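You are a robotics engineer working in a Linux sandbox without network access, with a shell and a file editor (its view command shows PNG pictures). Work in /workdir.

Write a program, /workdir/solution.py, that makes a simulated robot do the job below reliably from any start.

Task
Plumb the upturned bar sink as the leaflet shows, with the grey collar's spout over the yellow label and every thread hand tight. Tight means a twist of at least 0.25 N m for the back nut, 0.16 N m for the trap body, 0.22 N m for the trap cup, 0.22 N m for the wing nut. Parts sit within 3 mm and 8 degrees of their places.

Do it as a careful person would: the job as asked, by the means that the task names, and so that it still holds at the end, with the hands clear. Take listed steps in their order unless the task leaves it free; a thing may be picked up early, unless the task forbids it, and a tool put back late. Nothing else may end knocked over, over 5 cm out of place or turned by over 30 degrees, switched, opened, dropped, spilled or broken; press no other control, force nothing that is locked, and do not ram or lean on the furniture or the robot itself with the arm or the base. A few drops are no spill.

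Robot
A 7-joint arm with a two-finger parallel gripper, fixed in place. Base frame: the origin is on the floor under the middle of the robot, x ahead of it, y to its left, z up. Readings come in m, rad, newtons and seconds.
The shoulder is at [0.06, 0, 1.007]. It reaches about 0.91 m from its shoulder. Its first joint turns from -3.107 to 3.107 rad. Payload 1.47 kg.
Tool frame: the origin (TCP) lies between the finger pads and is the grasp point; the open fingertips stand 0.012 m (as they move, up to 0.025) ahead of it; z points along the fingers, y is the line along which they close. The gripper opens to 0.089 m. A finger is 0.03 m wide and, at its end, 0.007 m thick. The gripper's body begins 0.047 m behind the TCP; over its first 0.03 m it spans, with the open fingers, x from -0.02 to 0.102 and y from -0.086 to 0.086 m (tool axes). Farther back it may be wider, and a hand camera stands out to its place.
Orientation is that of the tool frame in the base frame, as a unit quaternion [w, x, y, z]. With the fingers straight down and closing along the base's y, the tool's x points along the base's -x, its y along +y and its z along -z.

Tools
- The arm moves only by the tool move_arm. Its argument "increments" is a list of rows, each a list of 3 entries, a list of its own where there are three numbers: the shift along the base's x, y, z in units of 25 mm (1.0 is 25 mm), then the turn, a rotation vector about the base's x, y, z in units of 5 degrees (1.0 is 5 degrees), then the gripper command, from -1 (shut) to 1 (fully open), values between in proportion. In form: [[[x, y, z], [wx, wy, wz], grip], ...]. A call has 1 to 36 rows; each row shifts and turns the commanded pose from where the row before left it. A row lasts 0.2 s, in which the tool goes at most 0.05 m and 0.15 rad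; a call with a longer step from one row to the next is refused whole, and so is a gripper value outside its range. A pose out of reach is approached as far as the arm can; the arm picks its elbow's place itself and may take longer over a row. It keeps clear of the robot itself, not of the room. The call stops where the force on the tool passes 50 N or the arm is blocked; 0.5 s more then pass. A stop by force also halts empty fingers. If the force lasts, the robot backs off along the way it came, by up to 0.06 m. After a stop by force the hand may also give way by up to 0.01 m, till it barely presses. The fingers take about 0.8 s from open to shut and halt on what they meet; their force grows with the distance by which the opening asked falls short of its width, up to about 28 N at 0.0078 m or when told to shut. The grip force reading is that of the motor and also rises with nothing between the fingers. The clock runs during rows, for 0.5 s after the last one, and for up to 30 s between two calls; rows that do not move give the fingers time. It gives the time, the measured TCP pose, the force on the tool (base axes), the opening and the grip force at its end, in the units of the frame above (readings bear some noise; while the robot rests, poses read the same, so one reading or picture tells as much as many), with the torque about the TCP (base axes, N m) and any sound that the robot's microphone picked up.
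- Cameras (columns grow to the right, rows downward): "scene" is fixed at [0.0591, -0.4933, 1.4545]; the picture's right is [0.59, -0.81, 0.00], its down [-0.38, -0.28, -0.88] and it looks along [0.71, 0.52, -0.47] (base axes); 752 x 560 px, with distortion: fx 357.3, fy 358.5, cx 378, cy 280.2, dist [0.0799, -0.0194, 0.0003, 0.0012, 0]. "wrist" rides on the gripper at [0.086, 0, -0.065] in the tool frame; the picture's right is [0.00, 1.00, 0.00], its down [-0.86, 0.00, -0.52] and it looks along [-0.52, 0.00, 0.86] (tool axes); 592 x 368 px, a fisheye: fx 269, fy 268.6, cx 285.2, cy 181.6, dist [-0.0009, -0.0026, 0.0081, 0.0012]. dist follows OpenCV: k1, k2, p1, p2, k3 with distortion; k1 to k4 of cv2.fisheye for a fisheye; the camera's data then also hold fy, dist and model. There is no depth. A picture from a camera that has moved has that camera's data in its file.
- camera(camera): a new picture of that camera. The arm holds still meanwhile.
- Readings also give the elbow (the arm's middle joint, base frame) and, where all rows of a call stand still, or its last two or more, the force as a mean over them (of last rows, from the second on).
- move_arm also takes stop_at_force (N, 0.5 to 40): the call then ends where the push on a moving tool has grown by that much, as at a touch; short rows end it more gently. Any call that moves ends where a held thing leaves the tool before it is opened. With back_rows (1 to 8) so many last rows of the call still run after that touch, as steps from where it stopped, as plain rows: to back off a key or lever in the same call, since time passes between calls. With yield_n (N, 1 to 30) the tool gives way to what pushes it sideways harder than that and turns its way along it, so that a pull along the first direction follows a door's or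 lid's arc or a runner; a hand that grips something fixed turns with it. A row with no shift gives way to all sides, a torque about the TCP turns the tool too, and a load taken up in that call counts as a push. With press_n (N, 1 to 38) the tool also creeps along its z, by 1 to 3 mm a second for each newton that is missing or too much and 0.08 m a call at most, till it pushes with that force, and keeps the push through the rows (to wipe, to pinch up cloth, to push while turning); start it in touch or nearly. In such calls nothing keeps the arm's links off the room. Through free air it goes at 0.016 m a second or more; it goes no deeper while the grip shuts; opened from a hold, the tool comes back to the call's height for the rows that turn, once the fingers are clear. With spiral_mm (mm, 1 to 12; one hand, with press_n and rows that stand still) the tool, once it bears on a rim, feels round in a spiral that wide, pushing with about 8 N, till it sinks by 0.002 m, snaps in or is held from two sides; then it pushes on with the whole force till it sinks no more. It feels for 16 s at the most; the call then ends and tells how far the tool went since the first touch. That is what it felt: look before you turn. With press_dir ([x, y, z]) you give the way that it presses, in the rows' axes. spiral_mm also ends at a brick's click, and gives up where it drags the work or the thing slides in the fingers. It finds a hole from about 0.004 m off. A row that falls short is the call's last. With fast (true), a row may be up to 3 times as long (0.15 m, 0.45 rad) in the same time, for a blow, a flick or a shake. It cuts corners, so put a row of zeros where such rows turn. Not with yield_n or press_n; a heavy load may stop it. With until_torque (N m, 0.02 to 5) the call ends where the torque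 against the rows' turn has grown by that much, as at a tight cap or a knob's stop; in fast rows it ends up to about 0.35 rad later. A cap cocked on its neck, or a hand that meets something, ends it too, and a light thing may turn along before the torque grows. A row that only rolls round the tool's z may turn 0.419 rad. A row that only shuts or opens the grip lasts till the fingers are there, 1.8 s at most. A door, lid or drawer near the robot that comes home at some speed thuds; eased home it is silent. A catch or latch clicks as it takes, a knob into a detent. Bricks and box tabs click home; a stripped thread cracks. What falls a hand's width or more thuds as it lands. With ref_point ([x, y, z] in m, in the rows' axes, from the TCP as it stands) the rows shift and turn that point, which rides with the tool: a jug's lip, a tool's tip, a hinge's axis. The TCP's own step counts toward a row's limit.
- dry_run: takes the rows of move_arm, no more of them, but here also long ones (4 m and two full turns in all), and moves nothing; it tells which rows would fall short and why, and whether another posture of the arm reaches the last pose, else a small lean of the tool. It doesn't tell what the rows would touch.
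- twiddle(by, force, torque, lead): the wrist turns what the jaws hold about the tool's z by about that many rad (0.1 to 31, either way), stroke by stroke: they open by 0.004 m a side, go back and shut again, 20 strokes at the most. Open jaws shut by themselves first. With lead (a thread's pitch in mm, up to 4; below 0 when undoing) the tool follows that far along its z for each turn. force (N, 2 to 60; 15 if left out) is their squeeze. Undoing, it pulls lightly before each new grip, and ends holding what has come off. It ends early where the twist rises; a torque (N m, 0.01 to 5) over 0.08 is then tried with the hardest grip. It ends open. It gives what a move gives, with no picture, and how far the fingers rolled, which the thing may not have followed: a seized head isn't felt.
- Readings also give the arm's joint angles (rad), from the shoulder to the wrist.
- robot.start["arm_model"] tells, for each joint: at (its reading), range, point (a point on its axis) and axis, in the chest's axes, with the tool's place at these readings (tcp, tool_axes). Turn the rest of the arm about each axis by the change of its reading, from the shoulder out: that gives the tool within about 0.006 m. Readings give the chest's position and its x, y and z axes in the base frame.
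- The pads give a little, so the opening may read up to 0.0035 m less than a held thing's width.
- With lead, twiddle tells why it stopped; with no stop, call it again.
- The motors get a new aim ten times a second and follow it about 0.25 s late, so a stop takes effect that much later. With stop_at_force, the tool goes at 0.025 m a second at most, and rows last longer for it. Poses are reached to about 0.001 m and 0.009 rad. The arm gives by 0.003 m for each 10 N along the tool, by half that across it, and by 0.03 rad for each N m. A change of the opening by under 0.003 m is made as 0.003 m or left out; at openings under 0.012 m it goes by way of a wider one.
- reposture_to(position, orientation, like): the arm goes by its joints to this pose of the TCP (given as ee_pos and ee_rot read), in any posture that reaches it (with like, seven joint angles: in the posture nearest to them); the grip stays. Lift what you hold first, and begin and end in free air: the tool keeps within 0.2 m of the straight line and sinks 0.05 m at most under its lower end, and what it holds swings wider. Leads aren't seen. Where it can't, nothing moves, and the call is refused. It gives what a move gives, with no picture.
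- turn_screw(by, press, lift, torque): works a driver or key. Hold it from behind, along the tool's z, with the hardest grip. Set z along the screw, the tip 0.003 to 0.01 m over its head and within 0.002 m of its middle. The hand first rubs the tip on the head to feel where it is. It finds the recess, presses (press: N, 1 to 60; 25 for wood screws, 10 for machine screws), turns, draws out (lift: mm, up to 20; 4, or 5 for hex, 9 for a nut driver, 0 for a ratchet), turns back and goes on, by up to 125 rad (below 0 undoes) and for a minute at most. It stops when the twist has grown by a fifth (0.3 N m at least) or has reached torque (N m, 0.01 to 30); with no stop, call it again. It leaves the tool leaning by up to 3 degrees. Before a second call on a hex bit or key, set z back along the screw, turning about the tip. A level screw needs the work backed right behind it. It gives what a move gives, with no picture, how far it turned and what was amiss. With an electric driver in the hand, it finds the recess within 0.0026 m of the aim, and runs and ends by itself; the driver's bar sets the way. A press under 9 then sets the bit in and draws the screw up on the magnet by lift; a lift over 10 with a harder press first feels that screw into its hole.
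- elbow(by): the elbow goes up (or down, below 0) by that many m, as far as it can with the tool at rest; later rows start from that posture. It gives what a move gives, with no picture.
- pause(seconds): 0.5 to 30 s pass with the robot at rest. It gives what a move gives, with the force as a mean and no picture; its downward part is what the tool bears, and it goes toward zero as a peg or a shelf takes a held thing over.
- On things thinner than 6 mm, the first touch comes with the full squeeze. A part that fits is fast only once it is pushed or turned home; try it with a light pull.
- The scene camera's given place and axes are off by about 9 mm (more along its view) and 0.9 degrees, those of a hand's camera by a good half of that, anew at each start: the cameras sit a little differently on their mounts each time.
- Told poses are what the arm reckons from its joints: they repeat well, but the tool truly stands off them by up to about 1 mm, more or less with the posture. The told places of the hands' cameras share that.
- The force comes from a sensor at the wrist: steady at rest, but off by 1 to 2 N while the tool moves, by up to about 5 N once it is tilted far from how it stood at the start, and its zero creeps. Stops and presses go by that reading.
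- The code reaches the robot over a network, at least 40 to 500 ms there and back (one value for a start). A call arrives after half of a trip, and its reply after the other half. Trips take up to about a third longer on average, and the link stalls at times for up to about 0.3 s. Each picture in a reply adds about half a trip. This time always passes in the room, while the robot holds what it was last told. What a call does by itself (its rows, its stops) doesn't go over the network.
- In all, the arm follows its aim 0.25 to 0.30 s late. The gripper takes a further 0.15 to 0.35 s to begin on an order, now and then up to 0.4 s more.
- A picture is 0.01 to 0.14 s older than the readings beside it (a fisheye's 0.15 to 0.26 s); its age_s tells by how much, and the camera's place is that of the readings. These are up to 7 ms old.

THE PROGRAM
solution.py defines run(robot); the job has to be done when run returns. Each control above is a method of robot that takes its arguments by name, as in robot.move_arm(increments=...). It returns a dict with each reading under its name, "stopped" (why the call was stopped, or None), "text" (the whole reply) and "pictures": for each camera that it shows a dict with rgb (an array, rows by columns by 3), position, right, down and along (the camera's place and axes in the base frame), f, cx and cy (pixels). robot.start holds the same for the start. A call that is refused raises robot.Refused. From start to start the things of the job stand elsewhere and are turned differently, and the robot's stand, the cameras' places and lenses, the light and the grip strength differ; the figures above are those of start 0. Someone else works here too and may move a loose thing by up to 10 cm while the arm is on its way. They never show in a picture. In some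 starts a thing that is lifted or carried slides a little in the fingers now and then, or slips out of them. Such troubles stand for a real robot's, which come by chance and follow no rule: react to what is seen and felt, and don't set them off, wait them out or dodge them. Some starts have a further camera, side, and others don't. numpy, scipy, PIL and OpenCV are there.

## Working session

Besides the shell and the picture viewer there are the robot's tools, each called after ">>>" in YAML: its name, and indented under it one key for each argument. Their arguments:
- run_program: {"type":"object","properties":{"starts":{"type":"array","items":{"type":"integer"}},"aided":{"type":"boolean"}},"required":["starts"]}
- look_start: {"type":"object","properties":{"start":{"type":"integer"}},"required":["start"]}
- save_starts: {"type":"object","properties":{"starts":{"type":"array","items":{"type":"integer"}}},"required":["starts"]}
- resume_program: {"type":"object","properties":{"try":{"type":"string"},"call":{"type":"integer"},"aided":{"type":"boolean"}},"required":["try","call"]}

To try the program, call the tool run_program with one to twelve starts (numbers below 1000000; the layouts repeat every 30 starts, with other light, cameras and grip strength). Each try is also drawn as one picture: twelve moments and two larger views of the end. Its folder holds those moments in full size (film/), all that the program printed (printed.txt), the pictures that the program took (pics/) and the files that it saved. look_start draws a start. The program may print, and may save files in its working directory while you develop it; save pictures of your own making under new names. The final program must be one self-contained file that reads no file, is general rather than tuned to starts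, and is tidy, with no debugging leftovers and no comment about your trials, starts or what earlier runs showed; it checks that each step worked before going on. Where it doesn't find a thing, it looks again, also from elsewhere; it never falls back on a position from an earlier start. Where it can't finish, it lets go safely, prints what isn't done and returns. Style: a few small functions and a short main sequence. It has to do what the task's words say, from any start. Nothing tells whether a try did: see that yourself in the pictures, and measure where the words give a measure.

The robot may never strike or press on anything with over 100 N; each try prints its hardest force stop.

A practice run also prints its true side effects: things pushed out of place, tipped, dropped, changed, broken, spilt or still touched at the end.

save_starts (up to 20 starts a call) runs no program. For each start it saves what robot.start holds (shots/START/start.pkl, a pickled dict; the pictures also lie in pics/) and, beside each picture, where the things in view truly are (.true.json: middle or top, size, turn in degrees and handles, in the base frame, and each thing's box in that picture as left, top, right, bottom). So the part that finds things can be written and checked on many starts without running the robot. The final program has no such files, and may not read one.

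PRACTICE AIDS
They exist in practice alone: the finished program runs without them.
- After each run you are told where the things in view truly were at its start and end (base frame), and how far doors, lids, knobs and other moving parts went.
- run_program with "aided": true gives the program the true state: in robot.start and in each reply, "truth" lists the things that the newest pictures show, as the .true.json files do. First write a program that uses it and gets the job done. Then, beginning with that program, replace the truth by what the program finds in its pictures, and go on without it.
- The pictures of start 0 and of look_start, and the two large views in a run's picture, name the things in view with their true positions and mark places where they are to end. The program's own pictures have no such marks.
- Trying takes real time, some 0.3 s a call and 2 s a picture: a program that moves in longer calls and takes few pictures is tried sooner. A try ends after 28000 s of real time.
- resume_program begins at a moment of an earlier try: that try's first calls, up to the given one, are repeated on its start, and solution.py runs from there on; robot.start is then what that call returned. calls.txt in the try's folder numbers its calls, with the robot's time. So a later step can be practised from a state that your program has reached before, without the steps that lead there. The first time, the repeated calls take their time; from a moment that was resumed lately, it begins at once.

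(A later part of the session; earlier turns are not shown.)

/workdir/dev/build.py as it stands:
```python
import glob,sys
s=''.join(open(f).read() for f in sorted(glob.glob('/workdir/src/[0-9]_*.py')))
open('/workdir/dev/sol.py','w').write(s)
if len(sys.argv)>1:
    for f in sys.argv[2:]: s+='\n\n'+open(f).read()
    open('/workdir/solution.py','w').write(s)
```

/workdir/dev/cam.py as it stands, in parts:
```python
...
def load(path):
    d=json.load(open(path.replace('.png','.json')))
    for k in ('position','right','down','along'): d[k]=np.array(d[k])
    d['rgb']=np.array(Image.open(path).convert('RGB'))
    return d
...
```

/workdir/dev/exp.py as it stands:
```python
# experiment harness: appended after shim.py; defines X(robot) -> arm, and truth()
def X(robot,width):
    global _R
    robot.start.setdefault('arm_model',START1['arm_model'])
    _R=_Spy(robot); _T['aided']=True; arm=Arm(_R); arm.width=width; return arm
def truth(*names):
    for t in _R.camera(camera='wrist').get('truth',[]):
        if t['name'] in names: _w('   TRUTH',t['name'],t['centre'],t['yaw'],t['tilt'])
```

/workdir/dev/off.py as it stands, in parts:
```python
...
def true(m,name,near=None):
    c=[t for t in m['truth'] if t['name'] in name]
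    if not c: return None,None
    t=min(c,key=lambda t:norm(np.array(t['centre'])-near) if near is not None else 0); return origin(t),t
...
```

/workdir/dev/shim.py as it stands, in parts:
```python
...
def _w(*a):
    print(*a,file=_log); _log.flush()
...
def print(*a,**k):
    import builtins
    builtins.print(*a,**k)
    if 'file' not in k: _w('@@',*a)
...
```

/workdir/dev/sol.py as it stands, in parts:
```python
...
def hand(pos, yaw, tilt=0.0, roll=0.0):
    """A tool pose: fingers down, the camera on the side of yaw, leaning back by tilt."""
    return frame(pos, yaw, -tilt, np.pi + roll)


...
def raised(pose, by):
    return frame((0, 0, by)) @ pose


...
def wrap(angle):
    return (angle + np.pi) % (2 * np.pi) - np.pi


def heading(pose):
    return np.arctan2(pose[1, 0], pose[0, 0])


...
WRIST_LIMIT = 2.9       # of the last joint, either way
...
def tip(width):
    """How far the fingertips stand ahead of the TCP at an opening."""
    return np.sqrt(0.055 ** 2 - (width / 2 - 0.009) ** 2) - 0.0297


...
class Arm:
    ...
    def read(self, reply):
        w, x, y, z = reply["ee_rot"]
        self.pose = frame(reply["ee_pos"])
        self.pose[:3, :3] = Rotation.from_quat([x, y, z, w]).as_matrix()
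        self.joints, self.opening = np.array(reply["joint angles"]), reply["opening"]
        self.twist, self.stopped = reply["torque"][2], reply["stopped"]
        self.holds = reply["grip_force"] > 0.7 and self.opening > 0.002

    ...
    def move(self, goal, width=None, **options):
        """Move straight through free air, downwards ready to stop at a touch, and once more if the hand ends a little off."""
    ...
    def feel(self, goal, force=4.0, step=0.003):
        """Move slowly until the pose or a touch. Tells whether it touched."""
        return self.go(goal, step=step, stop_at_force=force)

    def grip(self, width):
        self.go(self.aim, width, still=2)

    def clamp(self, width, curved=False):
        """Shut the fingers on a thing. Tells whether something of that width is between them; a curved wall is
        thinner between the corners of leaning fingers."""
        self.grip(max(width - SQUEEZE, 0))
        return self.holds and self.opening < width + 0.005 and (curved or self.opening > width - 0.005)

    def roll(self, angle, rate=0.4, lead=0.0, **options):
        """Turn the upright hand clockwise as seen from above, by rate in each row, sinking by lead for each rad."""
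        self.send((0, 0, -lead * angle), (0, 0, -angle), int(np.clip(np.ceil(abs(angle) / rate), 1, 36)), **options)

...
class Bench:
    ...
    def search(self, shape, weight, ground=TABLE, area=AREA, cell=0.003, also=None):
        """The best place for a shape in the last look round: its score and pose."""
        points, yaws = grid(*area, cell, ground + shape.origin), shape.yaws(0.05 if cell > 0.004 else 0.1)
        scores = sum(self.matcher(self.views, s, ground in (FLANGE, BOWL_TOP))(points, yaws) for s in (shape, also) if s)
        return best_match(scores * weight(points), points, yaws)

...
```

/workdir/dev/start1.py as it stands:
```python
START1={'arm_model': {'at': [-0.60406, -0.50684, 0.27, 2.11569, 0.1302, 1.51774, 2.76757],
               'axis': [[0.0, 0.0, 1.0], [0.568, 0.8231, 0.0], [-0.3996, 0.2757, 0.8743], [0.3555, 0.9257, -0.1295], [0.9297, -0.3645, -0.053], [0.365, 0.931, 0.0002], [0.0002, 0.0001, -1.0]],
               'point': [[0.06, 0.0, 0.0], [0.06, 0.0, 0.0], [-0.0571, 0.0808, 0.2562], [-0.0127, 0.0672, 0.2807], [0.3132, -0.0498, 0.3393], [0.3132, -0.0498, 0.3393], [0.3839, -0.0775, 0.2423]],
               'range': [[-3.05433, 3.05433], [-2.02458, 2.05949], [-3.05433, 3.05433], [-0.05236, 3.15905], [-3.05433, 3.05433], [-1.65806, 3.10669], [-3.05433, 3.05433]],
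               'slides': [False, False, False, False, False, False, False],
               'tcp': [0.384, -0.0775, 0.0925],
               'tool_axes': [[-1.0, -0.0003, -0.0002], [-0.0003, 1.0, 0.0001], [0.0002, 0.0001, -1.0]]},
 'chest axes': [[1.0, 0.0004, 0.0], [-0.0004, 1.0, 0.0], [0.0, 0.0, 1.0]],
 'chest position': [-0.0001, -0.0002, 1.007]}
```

```bash
cd /workdir; grep -n "stroke wing\|fitted wing" runs/052_start322/log.txt | tail -5; awk '/## stroke wing nut/{c++} c>=8' runs/052_start322/log.txt | awk '/fitted wing/{print; exit} {print}' | cut -c1-230 | tail -50
```

```text
277:## stroke wing nut turned=28.56 twist=0.04
285:## stroke wing nut turned=31.37 twist=0.02
295:## stroke wing nut turned=34.16 twist=0.0
307:## stroke wing nut turned=34.33 twist=0.63
310:## fitted wing nut  bar sink [0.614, 0.148, 0.818] 165.0 0 | wing nut [0.508, 0.176, 0.767] -20.0 0 t=470.6 n=250
## stroke wing nut turned=25.73 twist=0.03
216 408.4 tighten>fork_again mov [0.508, 0.176, 0.8111] y-3.01 t0 j2.89 F[-0.3, 0.1, 0.1] T0.0 o0.0129 g0.0 
217 411.0 tighten>fork_again>roll mov [0.5085, 0.176, 0.8115] y0.45 t0 j-0.25 F[-0.2, 0.5, -0.5] T0.0 o0.0129 g0.1 
218 412.4 tighten>fork_again mov [0.5085, 0.176, 0.8115] y0.44 t0 j-0.24 F[-0.4, 0.5, -0.2] T0.0 o0.0129 g0.0 
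219 414.2 tighten>fork_again>feel mov [0.5085, 0.1761, 0.7983] y0.44 t0 j-0.26 F[-0.3, 1.0, 0.0] T0.0 o0.0129 g0.0 
220 418.1 tighten>stroke>roll mov [0.5085, 0.1758, 0.7988] y-2.72 t0 j2.59 F[-0.5, -0.2, -0.1] T0.03 o0.0137 g0.6 
221 419.9 tighten>stroke>roll mov [0.5084, 0.1755, 0.7989] y-3.03 t0 j2.87 F[1.4, -1.1, -0.3] T0.04 o0.0133 g0.7 
## stroke wing nut turned=28.56 twist=0.04
222 420.9 tighten>fork_again mov [0.508, 0.1767, 0.8119] y-3.03 t0 j2.89 F[-0.4, 0.5, -0.3] T0.01 o0.0129 g0.0 
223 421.9 tighten>fork_again mov [0.5082, 0.1748, 0.8095] y-3.02 t0 j2.87 F[-0.7, 0.7, -0.4] T0.01 o0.0129 g0.0 
224 424.6 tighten>fork_again>roll mov [0.5085, 0.1753, 0.809] y0.41 t0 j-0.21 F[-0.6, 0.4, -0.1] T0.0 o0.0129 g0.0 
225 426.1 tighten>fork_again mov [0.5085, 0.1753, 0.8099] y0.41 t0 j-0.21 F[-0.6, 0.7, 0.2] T0.0 o0.0129 g0.1 
226 427.9 tighten>fork_again>feel mov [0.5084, 0.174, 0.7966] y0.41 t0 j-0.24 F[-0.3, 0.6, -0.2] T0.0 o0.0129 g0.0 
227 431.7 tighten>stroke>roll mov [0.5085, 0.1754, 0.7972] y-2.73 t0 j2.59 F[-2.1, 1.4, 0.3] T0.03 o0.0133 g0.2 
228 433.5 tighten>stroke>roll mov [0.5081, 0.1753, 0.7969] y-3.05 t0 j2.87 F[-0.4, 1.8, -0.4] T0.02 o0.0133 g0.8 
## stroke wing nut turned=31.37 twist=0.02
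229 434.6 tighten>fork_again mov [0.5079, 0.1747, 0.8096] y-3.05 t0 j2.88 F[-0.6, 0.4, -0.3] T0.01 o0.0129 g0.0 
230 437.2 tighten>fork_again>roll mov [0.508, 0.1752, 0.8099] y0.40 t0 j-0.21 F[-0.5, 0.7, 0.1] T0.0 o0.0129 g0.0 
231 438.7 tighten>fork_again mov [0.5081, 0.1749, 0.8101] y0.39 t0 j-0.20 F[-0.4, 0.5, 0.0] T0.0 o0.0129 g0.0 
232 440.5 tighten>fork_again>feel mov [0.5083, 0.1747, 0.7969] y0.39 t0 j-0.22 F[-0.3, 0.7, -0.2] T0.0 o0.0129 g0.2 
233 443.9 tighten>stroke>roll mov [0.5079, 0.1751, 0.7971] y-2.73 t0 j2.57 F[-3.0, 1.3, -0.4] T0.05 o0.0133 g0.8 
234 446.3 tighten>stroke>roll mov [0.5091, 0.178, 0.8015] y-2.97 t0 j2.78 F[0.2, 3.5, 2.8] T0.01 o0.0027 g1.3 STOP stopped in row 5: the force on the tool passed its limit at 134 N (the readings are from after the stop); the  stop
235 447.7 tighten>stroke>roll mov [0.5086, 0.1759, 0.8019] y-3.00 t0 j2.81 F[-0.8, 0.0, 2.7] T0.02 o0.0133 g0.1  stops so far: 1, the hardest at 134 N
236 449.1 tighten>stroke>roll mov [0.5086, 0.1756, 0.8019] y-3.03 t0 j2.84 F[-0.8, 0.1, 2.8] T0.01 o0.0133 g0.0  stops so far: 1, the hardest at 134 N
237 450.6 tighten>stroke>roll mov [0.5087, 0.1759, 0.8018] y-3.05 t0 j2.86 F[-0.5, 1.1, 2.5] T0.0 o0.0133 g0.1  stops so far: 1, the hardest at 134 N
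## stroke wing nut turned=34.16 twist=0.0
238 451.6 tighten>fork_again mov [0.5079, 0.1757, 0.8078] y-3.05 t0 j2.87 F[-0.4, 0.8, -0.4] T0.0 o0.0133 g0.0  stops so far: 1, the hardest at 134 N
239 452.6 tighten>fork_again mov [0.5091, 0.1776, 0.809] y-3.06 t0 j2.88 F[-0.4, 0.6, -0.2] T0.0 o0.0133 g0.1  stops so far: 1, the hardest at 134 N
240 455.3 tighten>fork_again>roll mov [0.5093, 0.1782, 0.8094] y0.39 t1 j-0.19 F[-0.9, 0.2, -0.2] T0.01 o0.0133 g0.0  stops so far: 1, the hardest at 134 N
241 456.7 tighten>fork_again mov [0.5081, 0.1758, 0.8088] y0.39 t0 j-0.20 F[-0.4, 0.5, -0.1] T0.0 o0.0133 g0.1  stops so far: 1, the hardest at 134 N
242 458.5 tighten>fork_again>feel mov [0.5086, 0.1753, 0.8023] y0.39 t0 j-0.21 F[-0.9, -0.1, 0.7] T0.01 o0.0133 g0.0 STOP stopped in row 5: the force on the tool changed by as much as was asked; the commanded pose now lies on the 
243 460.4 tighten>fork_again mov [0.5078, 0.1762, 0.8093] y0.09 t0 j0.07 F[-0.7, 0.6, -0.3] T0.0 o0.0133 g0.1  stops so far: 1, the hardest at 134 N
244 462.1 tighten>fork_again>feel mov [0.5079, 0.1757, 0.8022] y0.09 t0 j0.06 F[-0.8, 0.5, 0.5] T0.0 o0.0133 g0.1 STOP stopped in row 4: the force on the tool changed by as much as was asked; the commanded pose now lies on the ro 
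245 464.0 tighten>fork_again mov [0.5073, 0.1759, 0.8085] y-0.21 t0 j0.34 F[-0.3, 0.7, -0.3] T0.0 o0.0133 g0.0  stops so far: 1, the hardest at 134 N
246 466.0 tighten>fork_again>feel mov [0.5078, 0.1758, 0.7957] y-0.21 t0 j0.32 F[-0.5, 0.4, 0.0] T0.01 o0.0133 g0.0  stops so far: 1, the hardest at 134 N
247 467.6 tighten>stroke>roll mov [0.5077, 0.1765, 0.796] y-0.70 t1 j0.78 F[-0.1, 2.7, -0.2] T0.3 o0.0152 g7.2 STOP stopped in row 4: the torque grew by the amount asked; the commanded pose is now the measured one stops so far: 1,
248 469.0 tighten>stroke>roll mov [0.5076, 0.1765, 0.796] y-0.72 t1 j0.80 F[-0.9, 2.6, 0.8] T0.63 o0.0156 g17.2  stops so far: 1, the hardest at 134 N
## stroke wing nut turned=34.33 twist=0.63
249 470.6 tighten>roll mov [0.508, 0.1752, 0.796] y-0.45 t0 j0.55 F[-0.7, 0.8, -0.1] T-0.01 o0.0133 g0.0 STOP stopped in row 1: the held thing left the tool; the commanded pose is now the measured one stops so far: 1, the hardest 
250 note camera
## fitted wing nut  bar sink [0.614, 0.148, 0.818] 165.0 0 | wing nut [0.508, 0.176, 0.767] -20.0 0 t=470.6 n=250
```

```bash
cd /workdir; cat > dev/x1.py <<'E'
def run(robot):
    arm=X(robot,0.03); stud=np.array([0.5082,0.1755]); foot=0.7643
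    wings=heading(arm.pose); done=False
    for k in range(14):
        low=np.r_[stud,foot+0.006+tip(0.018)]
        arm.grip(0.025)
        arm.move(raised(arm.aim,low[2]+0.019-arm.aim[2,3]))
        start=(arm.joints[6]+wrap(heading(arm.pose)-wings)+WRIST_LIMIT)%np.pi-WRIST_LIMIT
        arm.roll(start-arm.joints[6])
        arm.move(raised(hand(low,heading(arm.aim)),0.019)); arm.feel(hand(low,heading(arm.aim))); zero=arm.twist
        if not arm.clamp(0.018): _w('no clamp'); break
        for i in range(16 if k>=10 else 1):
            arm.roll(np.pi/16 if k>=10 else np.pi,0.1 if k>=10 else 0.25,0.0002,until_torque=0.15)
            if arm.twist-zero>0.1: done=True; break
        foot-=0.000625; wings=heading(arm.pose); truth('wing nut','bar sink')
        if done: break
    for i in range(25):
        arm.roll(0.03,still=2)
        if arm.twist-zero>0.45: break
    truth('wing nut','bar sink'); arm.grip(0.025); arm.move(raised(arm.aim,0.04)); truth('wing nut','bar sink')
E
python3 dev/build.py x dev/shim.py dev/start1.py dev/exp.py dev/x1.py
```

```text
(no output)
```

>>> resume_program:
  try: "052_start322"
  call: 158
  aided: true

```text
start 322: the program ran to its end; ended at 520 s after 140 calls; force stops 0; side effects: none; picture: runs/054_start322/film.png
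truly, at the start (base frame, m): bar sink middle [0.615, 0.149, 0.818], turned 166.0 degrees; black gasket middle [0.523, 0.425, 0.758], turned -52.0 degrees; overflow collar middle [0.738, 0.363, 0.749], turned 84.0 degrees; black gasket middle [0.57, 0.365, 0.758], turned -52.0 degrees; dip tube middle [0.505, -0.224, 0.777], turned -34.0 degrees; red seal middle [0.583, 0.471, 0.758], turned -52.0 degrees; blue washer middle [0.63, 0.411, 0.758], turned -52.0 degrees; clamp disc middle [0.691, -0.238, 0.744], turned 16.0 degrees; back nut middle [0.769, 0.479, 0.746], turned 179.0 degrees; trap body middle [0.665, -0.114, 0.765], turned -29.0 degrees; trap cup middle [0.513, -0.079, 0.768], turned 55.0 degrees; wing nut middle [0.555, -0.17, 0.75], turned 16.0 degrees
truly, at the end (base frame, m): bar sink middle [0.616, 0.149, 0.818], turned 165.0 degrees; black gasket middle [0.523, 0.425, 0.758], turned -52.0 degrees; overflow collar middle [0.738, 0.363, 0.749], turned 84.0 degrees; black gasket middle [0.57, 0.365, 0.758], turned -52.0 degrees; dip tube middle [0.505, -0.224, 0.777], turned -34.0 degrees; red seal middle [0.583, 0.471, 0.758], turned -52.0 degrees; clamp disc middle [0.51, 0.178, 0.752], turned -157.0 degrees; back nut middle [0.769, 0.479, 0.746], turned 179.0 degrees; trap body middle [0.665, -0.114, 0.765], turned -29.0 degrees; trap cup middle [0.513, -0.079, 0.768], turned 55.0 degrees; wing nut middle [0.509, 0.177, 0.769], turned -142.0 degrees; seal rest middle [0.576, 0.418, 0.748], turned -52.0 degrees; waste leaflet middle [0.964, 0.209, 0.873], turned -106.0 degrees
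```

```bash
cd /workdir; grep -v "o0.025" runs/054_start322/log.txt | cut -c1-150 | grep -v camera | head -90
```

```text
7 302.7 grip mov [0.5077, 0.1755, 0.7954] y2.29 t0 j-1.83 F[-2.0, -1.0, -0.3] T-0.01 o0.0179 g27.7 
8 307.3 roll mov [0.5081, 0.1752, 0.795] y-0.85 t0 j1.12 F[1.0, 1.0, 0.1] T-0.02 o0.0179 g28.1 
   TRUTH bar sink [0.615, 0.149, 0.818] 166.0 0
   TRUTH wing nut [0.508, 0.175, 0.774] 134.0 0
15 319.0 grip mov [0.508, 0.1755, 0.7958] y2.29 t0 j-1.85 F[-2.5, -1.0, 0.5] T0.0 o0.0179 g25.4 
16 323.6 roll mov [0.508, 0.1754, 0.7949] y-0.85 t0 j1.11 F[0.7, 1.7, 0.3] T-0.03 o0.0179 g25.0 
   TRUTH bar sink [0.615, 0.149, 0.818] 166.0 0
   TRUTH wing nut [0.508, 0.175, 0.773] -46.0 0
24 336.2 grip mov [0.5082, 0.1752, 0.7939] y2.29 t0 j-1.88 F[-0.3, 1.3, 0.2] T0.0 o0.0179 g24.8 
25 340.5 roll mov [0.5083, 0.1751, 0.7936] y-0.86 t0 j1.07 F[-0.9, 1.1, 0.2] T-0.01 o0.0179 g25.4 
   TRUTH bar sink [0.615, 0.149, 0.818] 166.0 0
   TRUTH wing nut [0.508, 0.175, 0.772] 134.0 0
32 351.6 grip mov [0.5083, 0.1752, 0.7943] y2.29 t0 j-1.90 F[0.3, 0.8, 0.3] T0.0 o0.0179 g25.8 
33 353.7 roll mov [0.5082, 0.1752, 0.7943] y1.49 t0 j-1.17 F[-0.1, 1.2, 0.2] T0.0 o0.0179 g25.2 STOP stopped in row 5: the torque grew by the amount a
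   TRUTH bar sink [0.615, 0.149, 0.818] 166.0 0
   TRUTH wing nut [0.508, 0.175, 0.772] 89.0 0
40 363.4 grip mov [0.5082, 0.1755, 0.7938] y1.49 t0 j-1.17 F[-0.9, 0.5, 1.4] T0.0 o0.0179 g25.3 
41 367.1 roll mov [0.5083, 0.1754, 0.7934] y-1.61 t0 j1.76 F[0.5, 0.9, -0.3] T-0.03 o0.0179 g25.3 STOP stopped in row 13: the torque grew by the amoun
   TRUTH bar sink [0.615, 0.149, 0.818] 166.0 0
   TRUTH wing nut [0.508, 0.175, 0.772] -87.0 0
48 378.3 grip mov [0.5085, 0.1751, 0.7939] y1.53 t0 j-1.20 F[1.0, 0.2, -0.4] T-0.01 o0.0179 g25.9 
49 382.6 roll mov [0.5084, 0.1753, 0.7934] y-1.61 t0 j1.73 F[0.1, 0.9, 0.1] T0.03 o0.0179 g25.5 
   TRUTH bar sink [0.615, 0.149, 0.818] 166.0 0
   TRUTH wing nut [0.508, 0.175, 0.771] 94.0 0
56 393.8 grip mov [0.5084, 0.176, 0.7933] y1.53 t0 j-1.21 F[-0.3, 0.8, 1.6] T-0.01 o0.0179 g25.6 
57 395.0 roll mov [0.5086, 0.1763, 0.7935] y1.30 t0 j-0.98 F[0.1, 1.7, 1.1] T-0.04 o0.0175 g24.8 STOP stopped in row 3: the torque grew by the amount 
   TRUTH bar sink [0.615, 0.148, 0.818] 166.0 0
   TRUTH wing nut [0.508, 0.175, 0.771] 84.0 0
64 404.7 grip mov [0.5084, 0.1756, 0.7938] y1.30 t0 j-1.00 F[-0.4, 0.0, 0.0] T-0.04 o0.0175 g26.5 
65 408.4 roll mov [0.5082, 0.1752, 0.7933] y-1.81 t0 j1.92 F[-0.5, 0.1, 0.3] T-0.04 o0.0175 g26.2 STOP stopped in row 13: the torque grew by the amoun
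   TRUTH bar sink [0.615, 0.148, 0.818] 166.0 0
   TRUTH wing nut [0.508, 0.175, 0.77] -92.0 0
72 419.4 grip mov [0.5086, 0.1755, 0.7937] y1.33 t0 j-1.02 F[-0.2, 0.2, 0.0] T0.0 o0.0175 g26.5 
73 423.3 roll mov [0.5086, 0.1753, 0.7934] y-1.81 t1 j1.90 F[0.1, 0.2, 0.4] T0.03 o0.0175 g26.2 
   TRUTH bar sink [0.615, 0.148, 0.818] 166.0 0
   TRUTH wing nut [0.508, 0.175, 0.77] 89.0 0
80 435.2 grip mov [0.5084, 0.1757, 0.7933] y1.33 t0 j-1.03 F[3.9, 0.1, 0.1] T-0.02 o0.0179 g24.6 
81 437.6 roll mov [0.5084, 0.1756, 0.7956] y0.54 t0 j-0.28 F[1.6, -0.3, -1.2] T0.01 o0.007 g8.2 STOP stopped in row 4: the held thing left the tool; t
   TRUTH bar sink [0.615, 0.149, 0.818] 166.0 0
   TRUTH wing nut [0.508, 0.175, 0.769] 37.0 0
88 447.3 grip mov [0.5086, 0.176, 0.7896] y0.53 t0 j-0.28 F[0.5, -1.0, 0.3] T-0.01 o0.0179 g28.0 
89 448.5 roll mov [0.5086, 0.1759, 0.7895] y0.34 t0 j-0.10 F[2.1, -0.9, -0.1] T0.03 o0.0179 g28.1 
90 449.7 roll mov [0.5084, 0.1759, 0.7894] y0.14 t0 j0.08 F[2.1, -1.1, -0.1] T0.03 o0.0179 g27.8 
91 450.9 roll mov [0.5084, 0.1759, 0.7894] y-0.05 t0 j0.27 F[2.0, -2.1, -0.2] T0.04 o0.0179 g27.5 
92 452.1 roll mov [0.5083, 0.1758, 0.7893] y-0.25 t0 j0.45 F[1.7, -2.3, 0.4] T0.03 o0.0179 g28.0 
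93 453.4 roll mov [0.5083, 0.1757, 0.7893] y-0.44 t0 j0.64 F[1.7, -2.4, -0.1] T0.04 o0.0175 g28.0 
94 454.6 roll mov [0.5083, 0.1756, 0.7892] y-0.64 t0 j0.81 F[1.1, -2.6, 0.3] T0.03 o0.0175 g27.8 
95 455.8 roll mov [0.5081, 0.1756, 0.7892] y-0.84 t0 j0.99 F[2.0, -2.0, 0.4] T0.03 o0.0175 g27.7 
96 457.1 roll mov [0.5081, 0.1756, 0.7891] y-1.03 t0 j1.17 F[1.5, -3.1, 0.1] T0.03 o0.0175 g27.8 
97 458.4 roll mov [0.508, 0.1757, 0.7891] y-1.23 t0 j1.35 F[-0.3, -2.9, 0.9] T0.01 o0.0175 g27.4 
98 459.9 roll mov [0.5082, 0.1764, 0.7891] y-1.40 t1 j1.52 F[1.1, -0.2, -0.3] T-0.02 o0.0175 g27.8 STOP stopped in row 2: the torque grew by the amoun
99 461.0 roll mov [0.5086, 0.1778, 0.789] y-1.43 t1 j1.55 F[0.7, 2.3, -0.2] T-0.01 o0.0175 g28.0 STOP stopped in row 2: the torque grew by the amount 
100 462.2 roll mov [0.5086, 0.1778, 0.789] y-1.47 t1 j1.60 F[-0.3, 1.5, -0.2] T-0.03 o0.0175 g28.0 STOP stopped in row 2: the torque grew by the amoun
101 463.4 roll mov [0.5088, 0.1782, 0.7889] y-1.50 t2 j1.64 F[0.6, 1.6, 0.0] T-0.02 o0.0175 g27.8 STOP stopped in row 2: the torque grew by the amount
102 464.6 roll mov [0.5088, 0.1782, 0.7889] y-1.55 t2 j1.69 F[0.1, 1.3, 0.6] T0.0 o0.0175 g27.9 STOP stopped in row 2: the torque grew by the amount a
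103 465.9 roll mov [0.5091, 0.1791, 0.7891] y-1.63 t3 j1.77 F[0.0, 1.2, 0.0] T0.01 o0.0175 g28.4 STOP stopped in row 2: the torque grew by the amount 
104 467.1 roll mov [0.5099, 0.1796, 0.7891] y-1.83 t3 j1.97 F[1.5, 1.0, -0.2] T0.0 o0.0175 g27.8 
   TRUTH bar sink [0.616, 0.149, 0.818] 165.0 0
   TRUTH wing nut [0.51, 0.177, 0.769] -90.0 0
106 469.8 grip mov [0.5065, 0.1793, 0.7877] y-1.83 t3 j1.97 F[-5.3, 1.7, -0.4] T-0.01 o0.0242 g0.1 
111 478.8 grip mov [0.5091, 0.1757, 0.7952] y1.31 t0 j-1.01 F[-0.5, 0.5, 4.7] T0.0 o0.0074 g0.5 
no clamp
112 480.3 roll mov [0.509, 0.1756, 0.7952] y1.28 t0 j-0.98 F[-0.6, 0.7, 5.4] T0.03 o0.0074 g1.1 
113 481.8 roll mov [0.5089, 0.1757, 0.7953] y1.26 t0 j-0.95 F[-0.6, 0.9, 5.7] T0.03 o0.0074 g0.4 
114 483.2 roll mov [0.5089, 0.1756, 0.7953] y1.23 t0 j-0.93 F[-0.6, 0.4, 5.5] T0.03 o0.0074 g0.5 
115 484.6 roll mov [0.5089, 0.1756, 0.7952] y1.19 t0 j-0.90 F[-0.1, 0.0, 5.2] T0.03 o0.0074 g0.7 
116 486.0 roll mov [0.5088, 0.1757, 0.7952] y1.16 t0 j-0.86 F[0.1, 0.3, 5.6] T0.03 o0.0074 g0.8 
117 487.5 roll mov [0.5087, 0.1757, 0.7952] y1.14 t0 j-0.84 F[-0.1, 0.0, 5.3] T0.03 o0.0074 g0.7 
118 489.0 roll mov [0.5087, 0.1756, 0.7952] y1.11 t0 j-0.81 F[-0.4, -0.2, 5.3] T0.03 o0.0074 g1.0 
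119 490.4 roll mov [0.5088, 0.1757, 0.7952] y1.08 t0 j-0.78 F[-2.0, 0.8, 6.2] T0.03 o0.0074 g0.9 
120 491.8 roll mov [0.5088, 0.1757, 0.7952] y1.04 t0 j-0.75 F[-2.2, 1.2, 6.1] T0.03 o0.0074 g0.8 
121 493.2 roll mov [0.5087, 0.1756, 0.7952] y1.01 t0 j-0.73 F[-2.1, 1.0, 6.0] T0.02 o0.0082 g1.1 
122 494.6 roll mov [0.5088, 0.1757, 0.7952] y0.98 t0 j-0.69 F[-3.1, -0.9, 6.7] T0.03 o0.0082 g1.8 
123 496.1 roll mov [0.5087, 0.1756, 0.7952] y0.96 t0 j-0.67 F[-2.7, 0.3, 6.0] T0.03 o0.0082 g0.8 
124 498.3 roll mov [0.5086, 0.1758, 0.7949] y0.93 t0 j-0.64 F[-2.0, 0.5, 5.9] T0.0 o0.0074 g27.4 
125 499.7 roll mov [0.5086, 0.1759, 0.7949] y0.89 t0 j-0.62 F[-2.3, 0.3, 6.2] T0.1 o0.0074 g27.9 
126 501.1 roll mov [0.5086, 0.1761, 0.7949] y0.86 t0 j-0.58 F[-2.1, 0.3, 5.9] T0.08 o0.0074 g28.0 
127 502.6 roll mov [0.5087, 0.1761, 0.7949] y0.83 t0 j-0.56 F[-2.1, 1.0, 6.0] T0.1 o0.0074 g28.2 
128 504.0 roll mov [0.5087, 0.1762, 0.7949] y0.80 t0 j-0.53 F[-2.2, 1.1, 6.1] T0.1 o0.0074 g28.0 
129 505.5 roll mov [0.5087, 0.1763, 0.7949] y0.78 t0 j-0.50 F[-2.0, 0.8, 5.9] T0.09 o0.0074 g28.1 
130 506.9 roll mov [0.5087, 0.1765, 0.7949] y0.74 t0 j-0.47 F[-1.9, 1.0, 6.3] T0.08 o0.0074 g28.0 
131 508.5 roll mov [0.5087, 0.1766, 0.7949] y0.71 t0 j-0.45 F[-1.8, 1.0, 6.0] T0.07 o0.0074 g28.3 
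132 509.9 roll mov [0.5087, 0.1767, 0.7949] y0.69 t0 j-0.41 F[-2.1, 0.4, 6.0] T0.06 o0.0074 g28.2 
133 511.3 roll mov [0.5088, 0.1767, 0.7949] y0.65 t0 j-0.39 F[-1.8, 0.7, 5.9] T0.06 o0.0074 g27.9 
134 512.8 roll mov [0.5088, 0.1768, 0.7949] y0.63 t0 j-0.36 F[-1.2, 2.4, 5.5] T0.05 o0.0074 g27.4 
135 514.2 roll mov [0.5089, 0.1768, 0.7949] y0.59 t0 j-0.33 F[-1.3, 2.1, 5.0] T-0.06 o0.0074 g28.1 
136 515.7 roll mov [0.509, 0.1769, 0.7949] y0.56 t0 j-0.30 F[-1.1, 2.6, 4.8] T0.06 o0.007 g28.2 
   TRUTH bar sink [0.616, 0.149, 0.818] 165.0 0
   TRUTH wing nut [0.509, 0.177, 0.769] -142.0 0
   TRUTH bar sink [0.616, 0.149, 0.818] 165.0 0
```

```bash
cd /workdir; cat > dev/pops2.py <<'E'
import glob,re,os
n=0
for f in sorted(glob.glob('runs/0[345]*/log.txt')):
    L=open(f).read().split('\n'); on=False; turned=0; ev=[]; mx=0; last=None
    for l in L:
        if 'fork_again' in l: on=True
        if 'fitted wing' in l: on=False
        m=re.match(r'## stroke wing nut turned=([\d.]+)',l)
        if m: turned=last=float(m[1])
        if on and 'stroke>roll' in l:
            m=re.search(r' o([\d.]+) g([\d.]+)',l); o,g=float(m[1]),float(m[2])
            if o<0.0115 or 'passed its limit' in l: ev.append((turned,o,g,re.findall(r'limit at (\d+)',l)))
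            if turned<28 and (g>2 or o>0.0142): ev.append(('early',turned,o,g))
    if last: n+=1
    if ev: print(f.split('/')[1],last,ev[:3])
print(n)
E
python3 dev/pops2.py | cut -c1-200 | tail -40; python3 - <<'E'
import glob,json,numpy as np
out=[]
for s in range(30):
    for f in glob.glob(f'/workdir/shots/{s}/pics/*scene*.true.json'):
        d=json.load(open(f)); d=d if isinstance(d,list) else d.get('things',d)
        for t in d:
            if t['name']=='bar sink':
                c=t['centre']; out.append((s,round(t['yaw']),round(np.degrees(np.arctan2(c[1],c[0]-0.06)))))
print(out)
E
```

```text
044_start301 35.6 [(34.34, 0.0104, 8.0, [])]
044_start302 33.71 [(32.46, 0.01, 13.2, [])]
044_start304 34.69 [(33.54, 0.0107, 8.2, [])]
044_start305 35.59 [(34.81, 0.0104, 8.1, []), (34.81, 0.0109, 9.0, [])]
044_start306 34.17 [(32.77, 0.0111, 10.1, [])]
045_start247 34.3 [(31.46, 0.0107, 5.4, [])]
045_start248 34.06 [(33.74, 0.0104, 5.5, []), (33.74, 0.0084, 27.5, [])]
045_start251 34.7 [(33.45, 0.0109, 4.5, [])]
046_start255 35.54 [(34.2, 0.0099, 4.4, [])]
046_start256 35.38 [(34.26, 0.0108, 9.4, [])]
046_start257 37.87 [(37.58, 0.0104, 5.7, []), (37.58, 0.0107, 6.5, []), (37.58, 0.0113, 7.1, [])]
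047_start262 34.37 [(34.14, 0.0112, 7.1, [])]
047_start263 35.34 [(34.21, 0.0104, 5.3, []), (34.21, 0.0112, 6.4, [])]
047_start264 35.44 [(34.46, 0.01, 13.6, [])]
047_start265 36.27 [(33.21, 0.0097, 5.0, []), (36.05, 0.0097, 1.4, []), (36.05, 0.0104, 4.9, [])]
048_start268 34.58 [(33.34, 0.0108, 8.8, [])]
048_start270 34.91 [(33.2, 0.0108, 5.3, [])]
048_start271 35.78 [(34.29, 0.0112, 9.0, []), (34.29, 0.0104, 27.2, [])]
048_start272 34.62 [(32.83, 0.0104, 4.6, [])]
049_start278 33.98 [(33.83, 0.0108, 14.3, [])]
050_start279 34.3 [(31.5, 0.0108, 8.3, [])]
050_start280 37.85 [(36.96, 0.0111, 27.0, [])]
051_start307 34.57 [(31.41, 0.0076, 26.7, [])]
051_start309 34.42 [(31.44, 0.0104, 0.0, [])]
051_start310 37.93 [(37.29, 0.0108, 8.5, [])]
051_start311 34.51 [(33.49, 0.0109, 13.6, [])]
051_start312 35.9 [(34.48, 0.0104, 0.1, [])]
051_start313 34.05 [(34.07, 0.0102, 3.7, []), (34.07, 0.0112, 5.8, [])]
051_start317 38.0 [(37.43, 0.0108, 9.3, [])]
052_start316 34.57 [(33.72, 0.0104, 1.4, []), (33.72, 0.0085, 27.8, [])]
052_start317 38.01 [(37.38, 0.0112, 9.5, [])]
052_start320 35.39 [(34.11, 0.0105, 12.0, [])]
052_start321 35.09 [('early', 20.58, 0.0136, 2.1), (32.23, 0.0109, 4.8, []), (32.23, 0.0112, 5.9, [])]
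052_start322 34.33 [(31.37, 0.0027, 1.3, ['134'])]
052_start323 35.12 [(34.12, 0.0087, 14.3, [])]
052_start325 34.83 [(33.11, 0.0108, 0.6, [])]
052_start326 35.72 [(34.08, 0.0112, 10.8, [])]
052_start327 36.38 [(33.37, 0.0084, 0.1, []), (36.21, 0.0109, 7.8, [])]
052_start328 34.45 [(33.28, 0.0103, 5.0, [])]
102
[(0, 85, 10), (1, -89, 30), (2, 87, 12), (3, -90, 17), (4, -88, 24), (5, -90, 16), (6, 94, 7), (7, -2, 20), (8, -167, 9), (9, 1, 16), (10, 179, 24), (11, -87, 18), (12, -90, 25), (13, -7, 20), (14, -86, 31), (15, -93, 12), (16, -78, 16), (17, -180, 11), (18, -90, 18), (19, 3, 18), (20, -97, 24), (21, 6, 11), (22, 166, 15), (23, -91, 12), (24, -90, 16), (25, -90, 21), (26, -86, 37), (27, -90, 23), (28, -91, 13), (29, -90, 10)]
```

```bash
cd /workdir; cat > dev/turns.py <<'E'
import glob,re,numpy as np,collections
out=collections.defaultdict(list)
for f in sorted(glob.glob('runs/0[45]*/log.txt')):
    tot=0; prev=None; k=0; bad=False
    for l in open(f):
        m=re.search(r' y(-?[\d.]+) t\d+ j(-?[\d.]+)',l)
        if m:
            y,j=float(m[1]),float(m[2])
            if 'stroke>roll' in l:
                dj=j-prev[1]; tot+=dj+((prev[0]-y-dj+np.pi)%(2*np.pi)-np.pi)
            prev=y,j
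        if l.startswith('## stroke'): k+=1
        m=re.match(r'## fitted (wing nut|back nut|trap body|trap cup)',l)
        if m: out[m[1]].append(tot+1.2-0.3*k*(m[1]=='wing nut')); tot=k=0
for k,v in out.items(): print(k,len(v),np.round(np.percentile(v,[0,5,25,50,75,95,100]),2))
E
python3 dev/turns.py; grep -n "def let_go" -A16 src/5_pick*; grep -n "\.roll(" src/*
```

```text
wing nut 72 [37.62 37.67 37.78 37.88 38.07 38.76 94.29]
back nut 60 [18.75 18.86 18.91 18.96 18.99 19.18 19.39]
trap body 54 [18.64 18.67 18.69 18.73 18.77 18.85 18.86]
trap cup 46 [19.01 19.02 19.05 19.06 19.09 19.14 19.3 ]
181:def let_go(bench):
182-    bench.arm.grip(bench.held.opening)
183-    bench.held = None
184-
185-
186-def low_way(bench, goal, bow):
187-    """Poses and postures that carry the held part to over a goal, no higher than the things near it ask and bowing in
188-    towards the robot by some way, or None if the arm cannot go like that."""
189-    arm, hold, way = bench.arm, bench.held, []
190-
191-    def balls(pose, joints):
192-        return np.vstack([arm.balls(pose, hold.width, joints), hold.corners(pose)])
193-
194-    if arm.posture(goal) is None:
195-        return None
196-    shift, turns = (goal - arm.aim)[:3, 3] * (1, 1, 0), arm.posture(goal) - arm.joints
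197-    for share in np.linspace(0, 1, int(max((norm(shift) + 2 * bow) / 0.08, (norm(turns[4:]) + abs(turns[0])) / 0.5)) + 2):
src/4_bench.py:55:            arm.roll(turn)
src/6_fit.py:123:        arm.roll(FIRST_STROKE, 0.12, press_n=4, until_torque=0.15, ref_point=foot.tolist())
src/6_fit.py:155:        arm.roll(off, 0.05)
src/6_fit.py:172:        arm.roll(arm.posture(goal)[6] - arm.joints[6])
src/6_fit.py:192:        arm.roll(min(free_run, WRIST_LIMIT - arm.joints[6]), 0.25, lead, until_torque=0.15)
src/6_fit.py:201:            arm.roll(0.03, still=2)
src/6_fit.py:203:            arm.roll(min(room, 2.3), 0.065, lead, until_torque=0.08)
src/6_fit.py:211:    arm.roll(-WRIST_LIMIT - arm.joints[6])
src/6_fit.py:227:    arm.roll(start - arm.joints[6])
src/6_fit.py:255:        arm.roll(-play)
```

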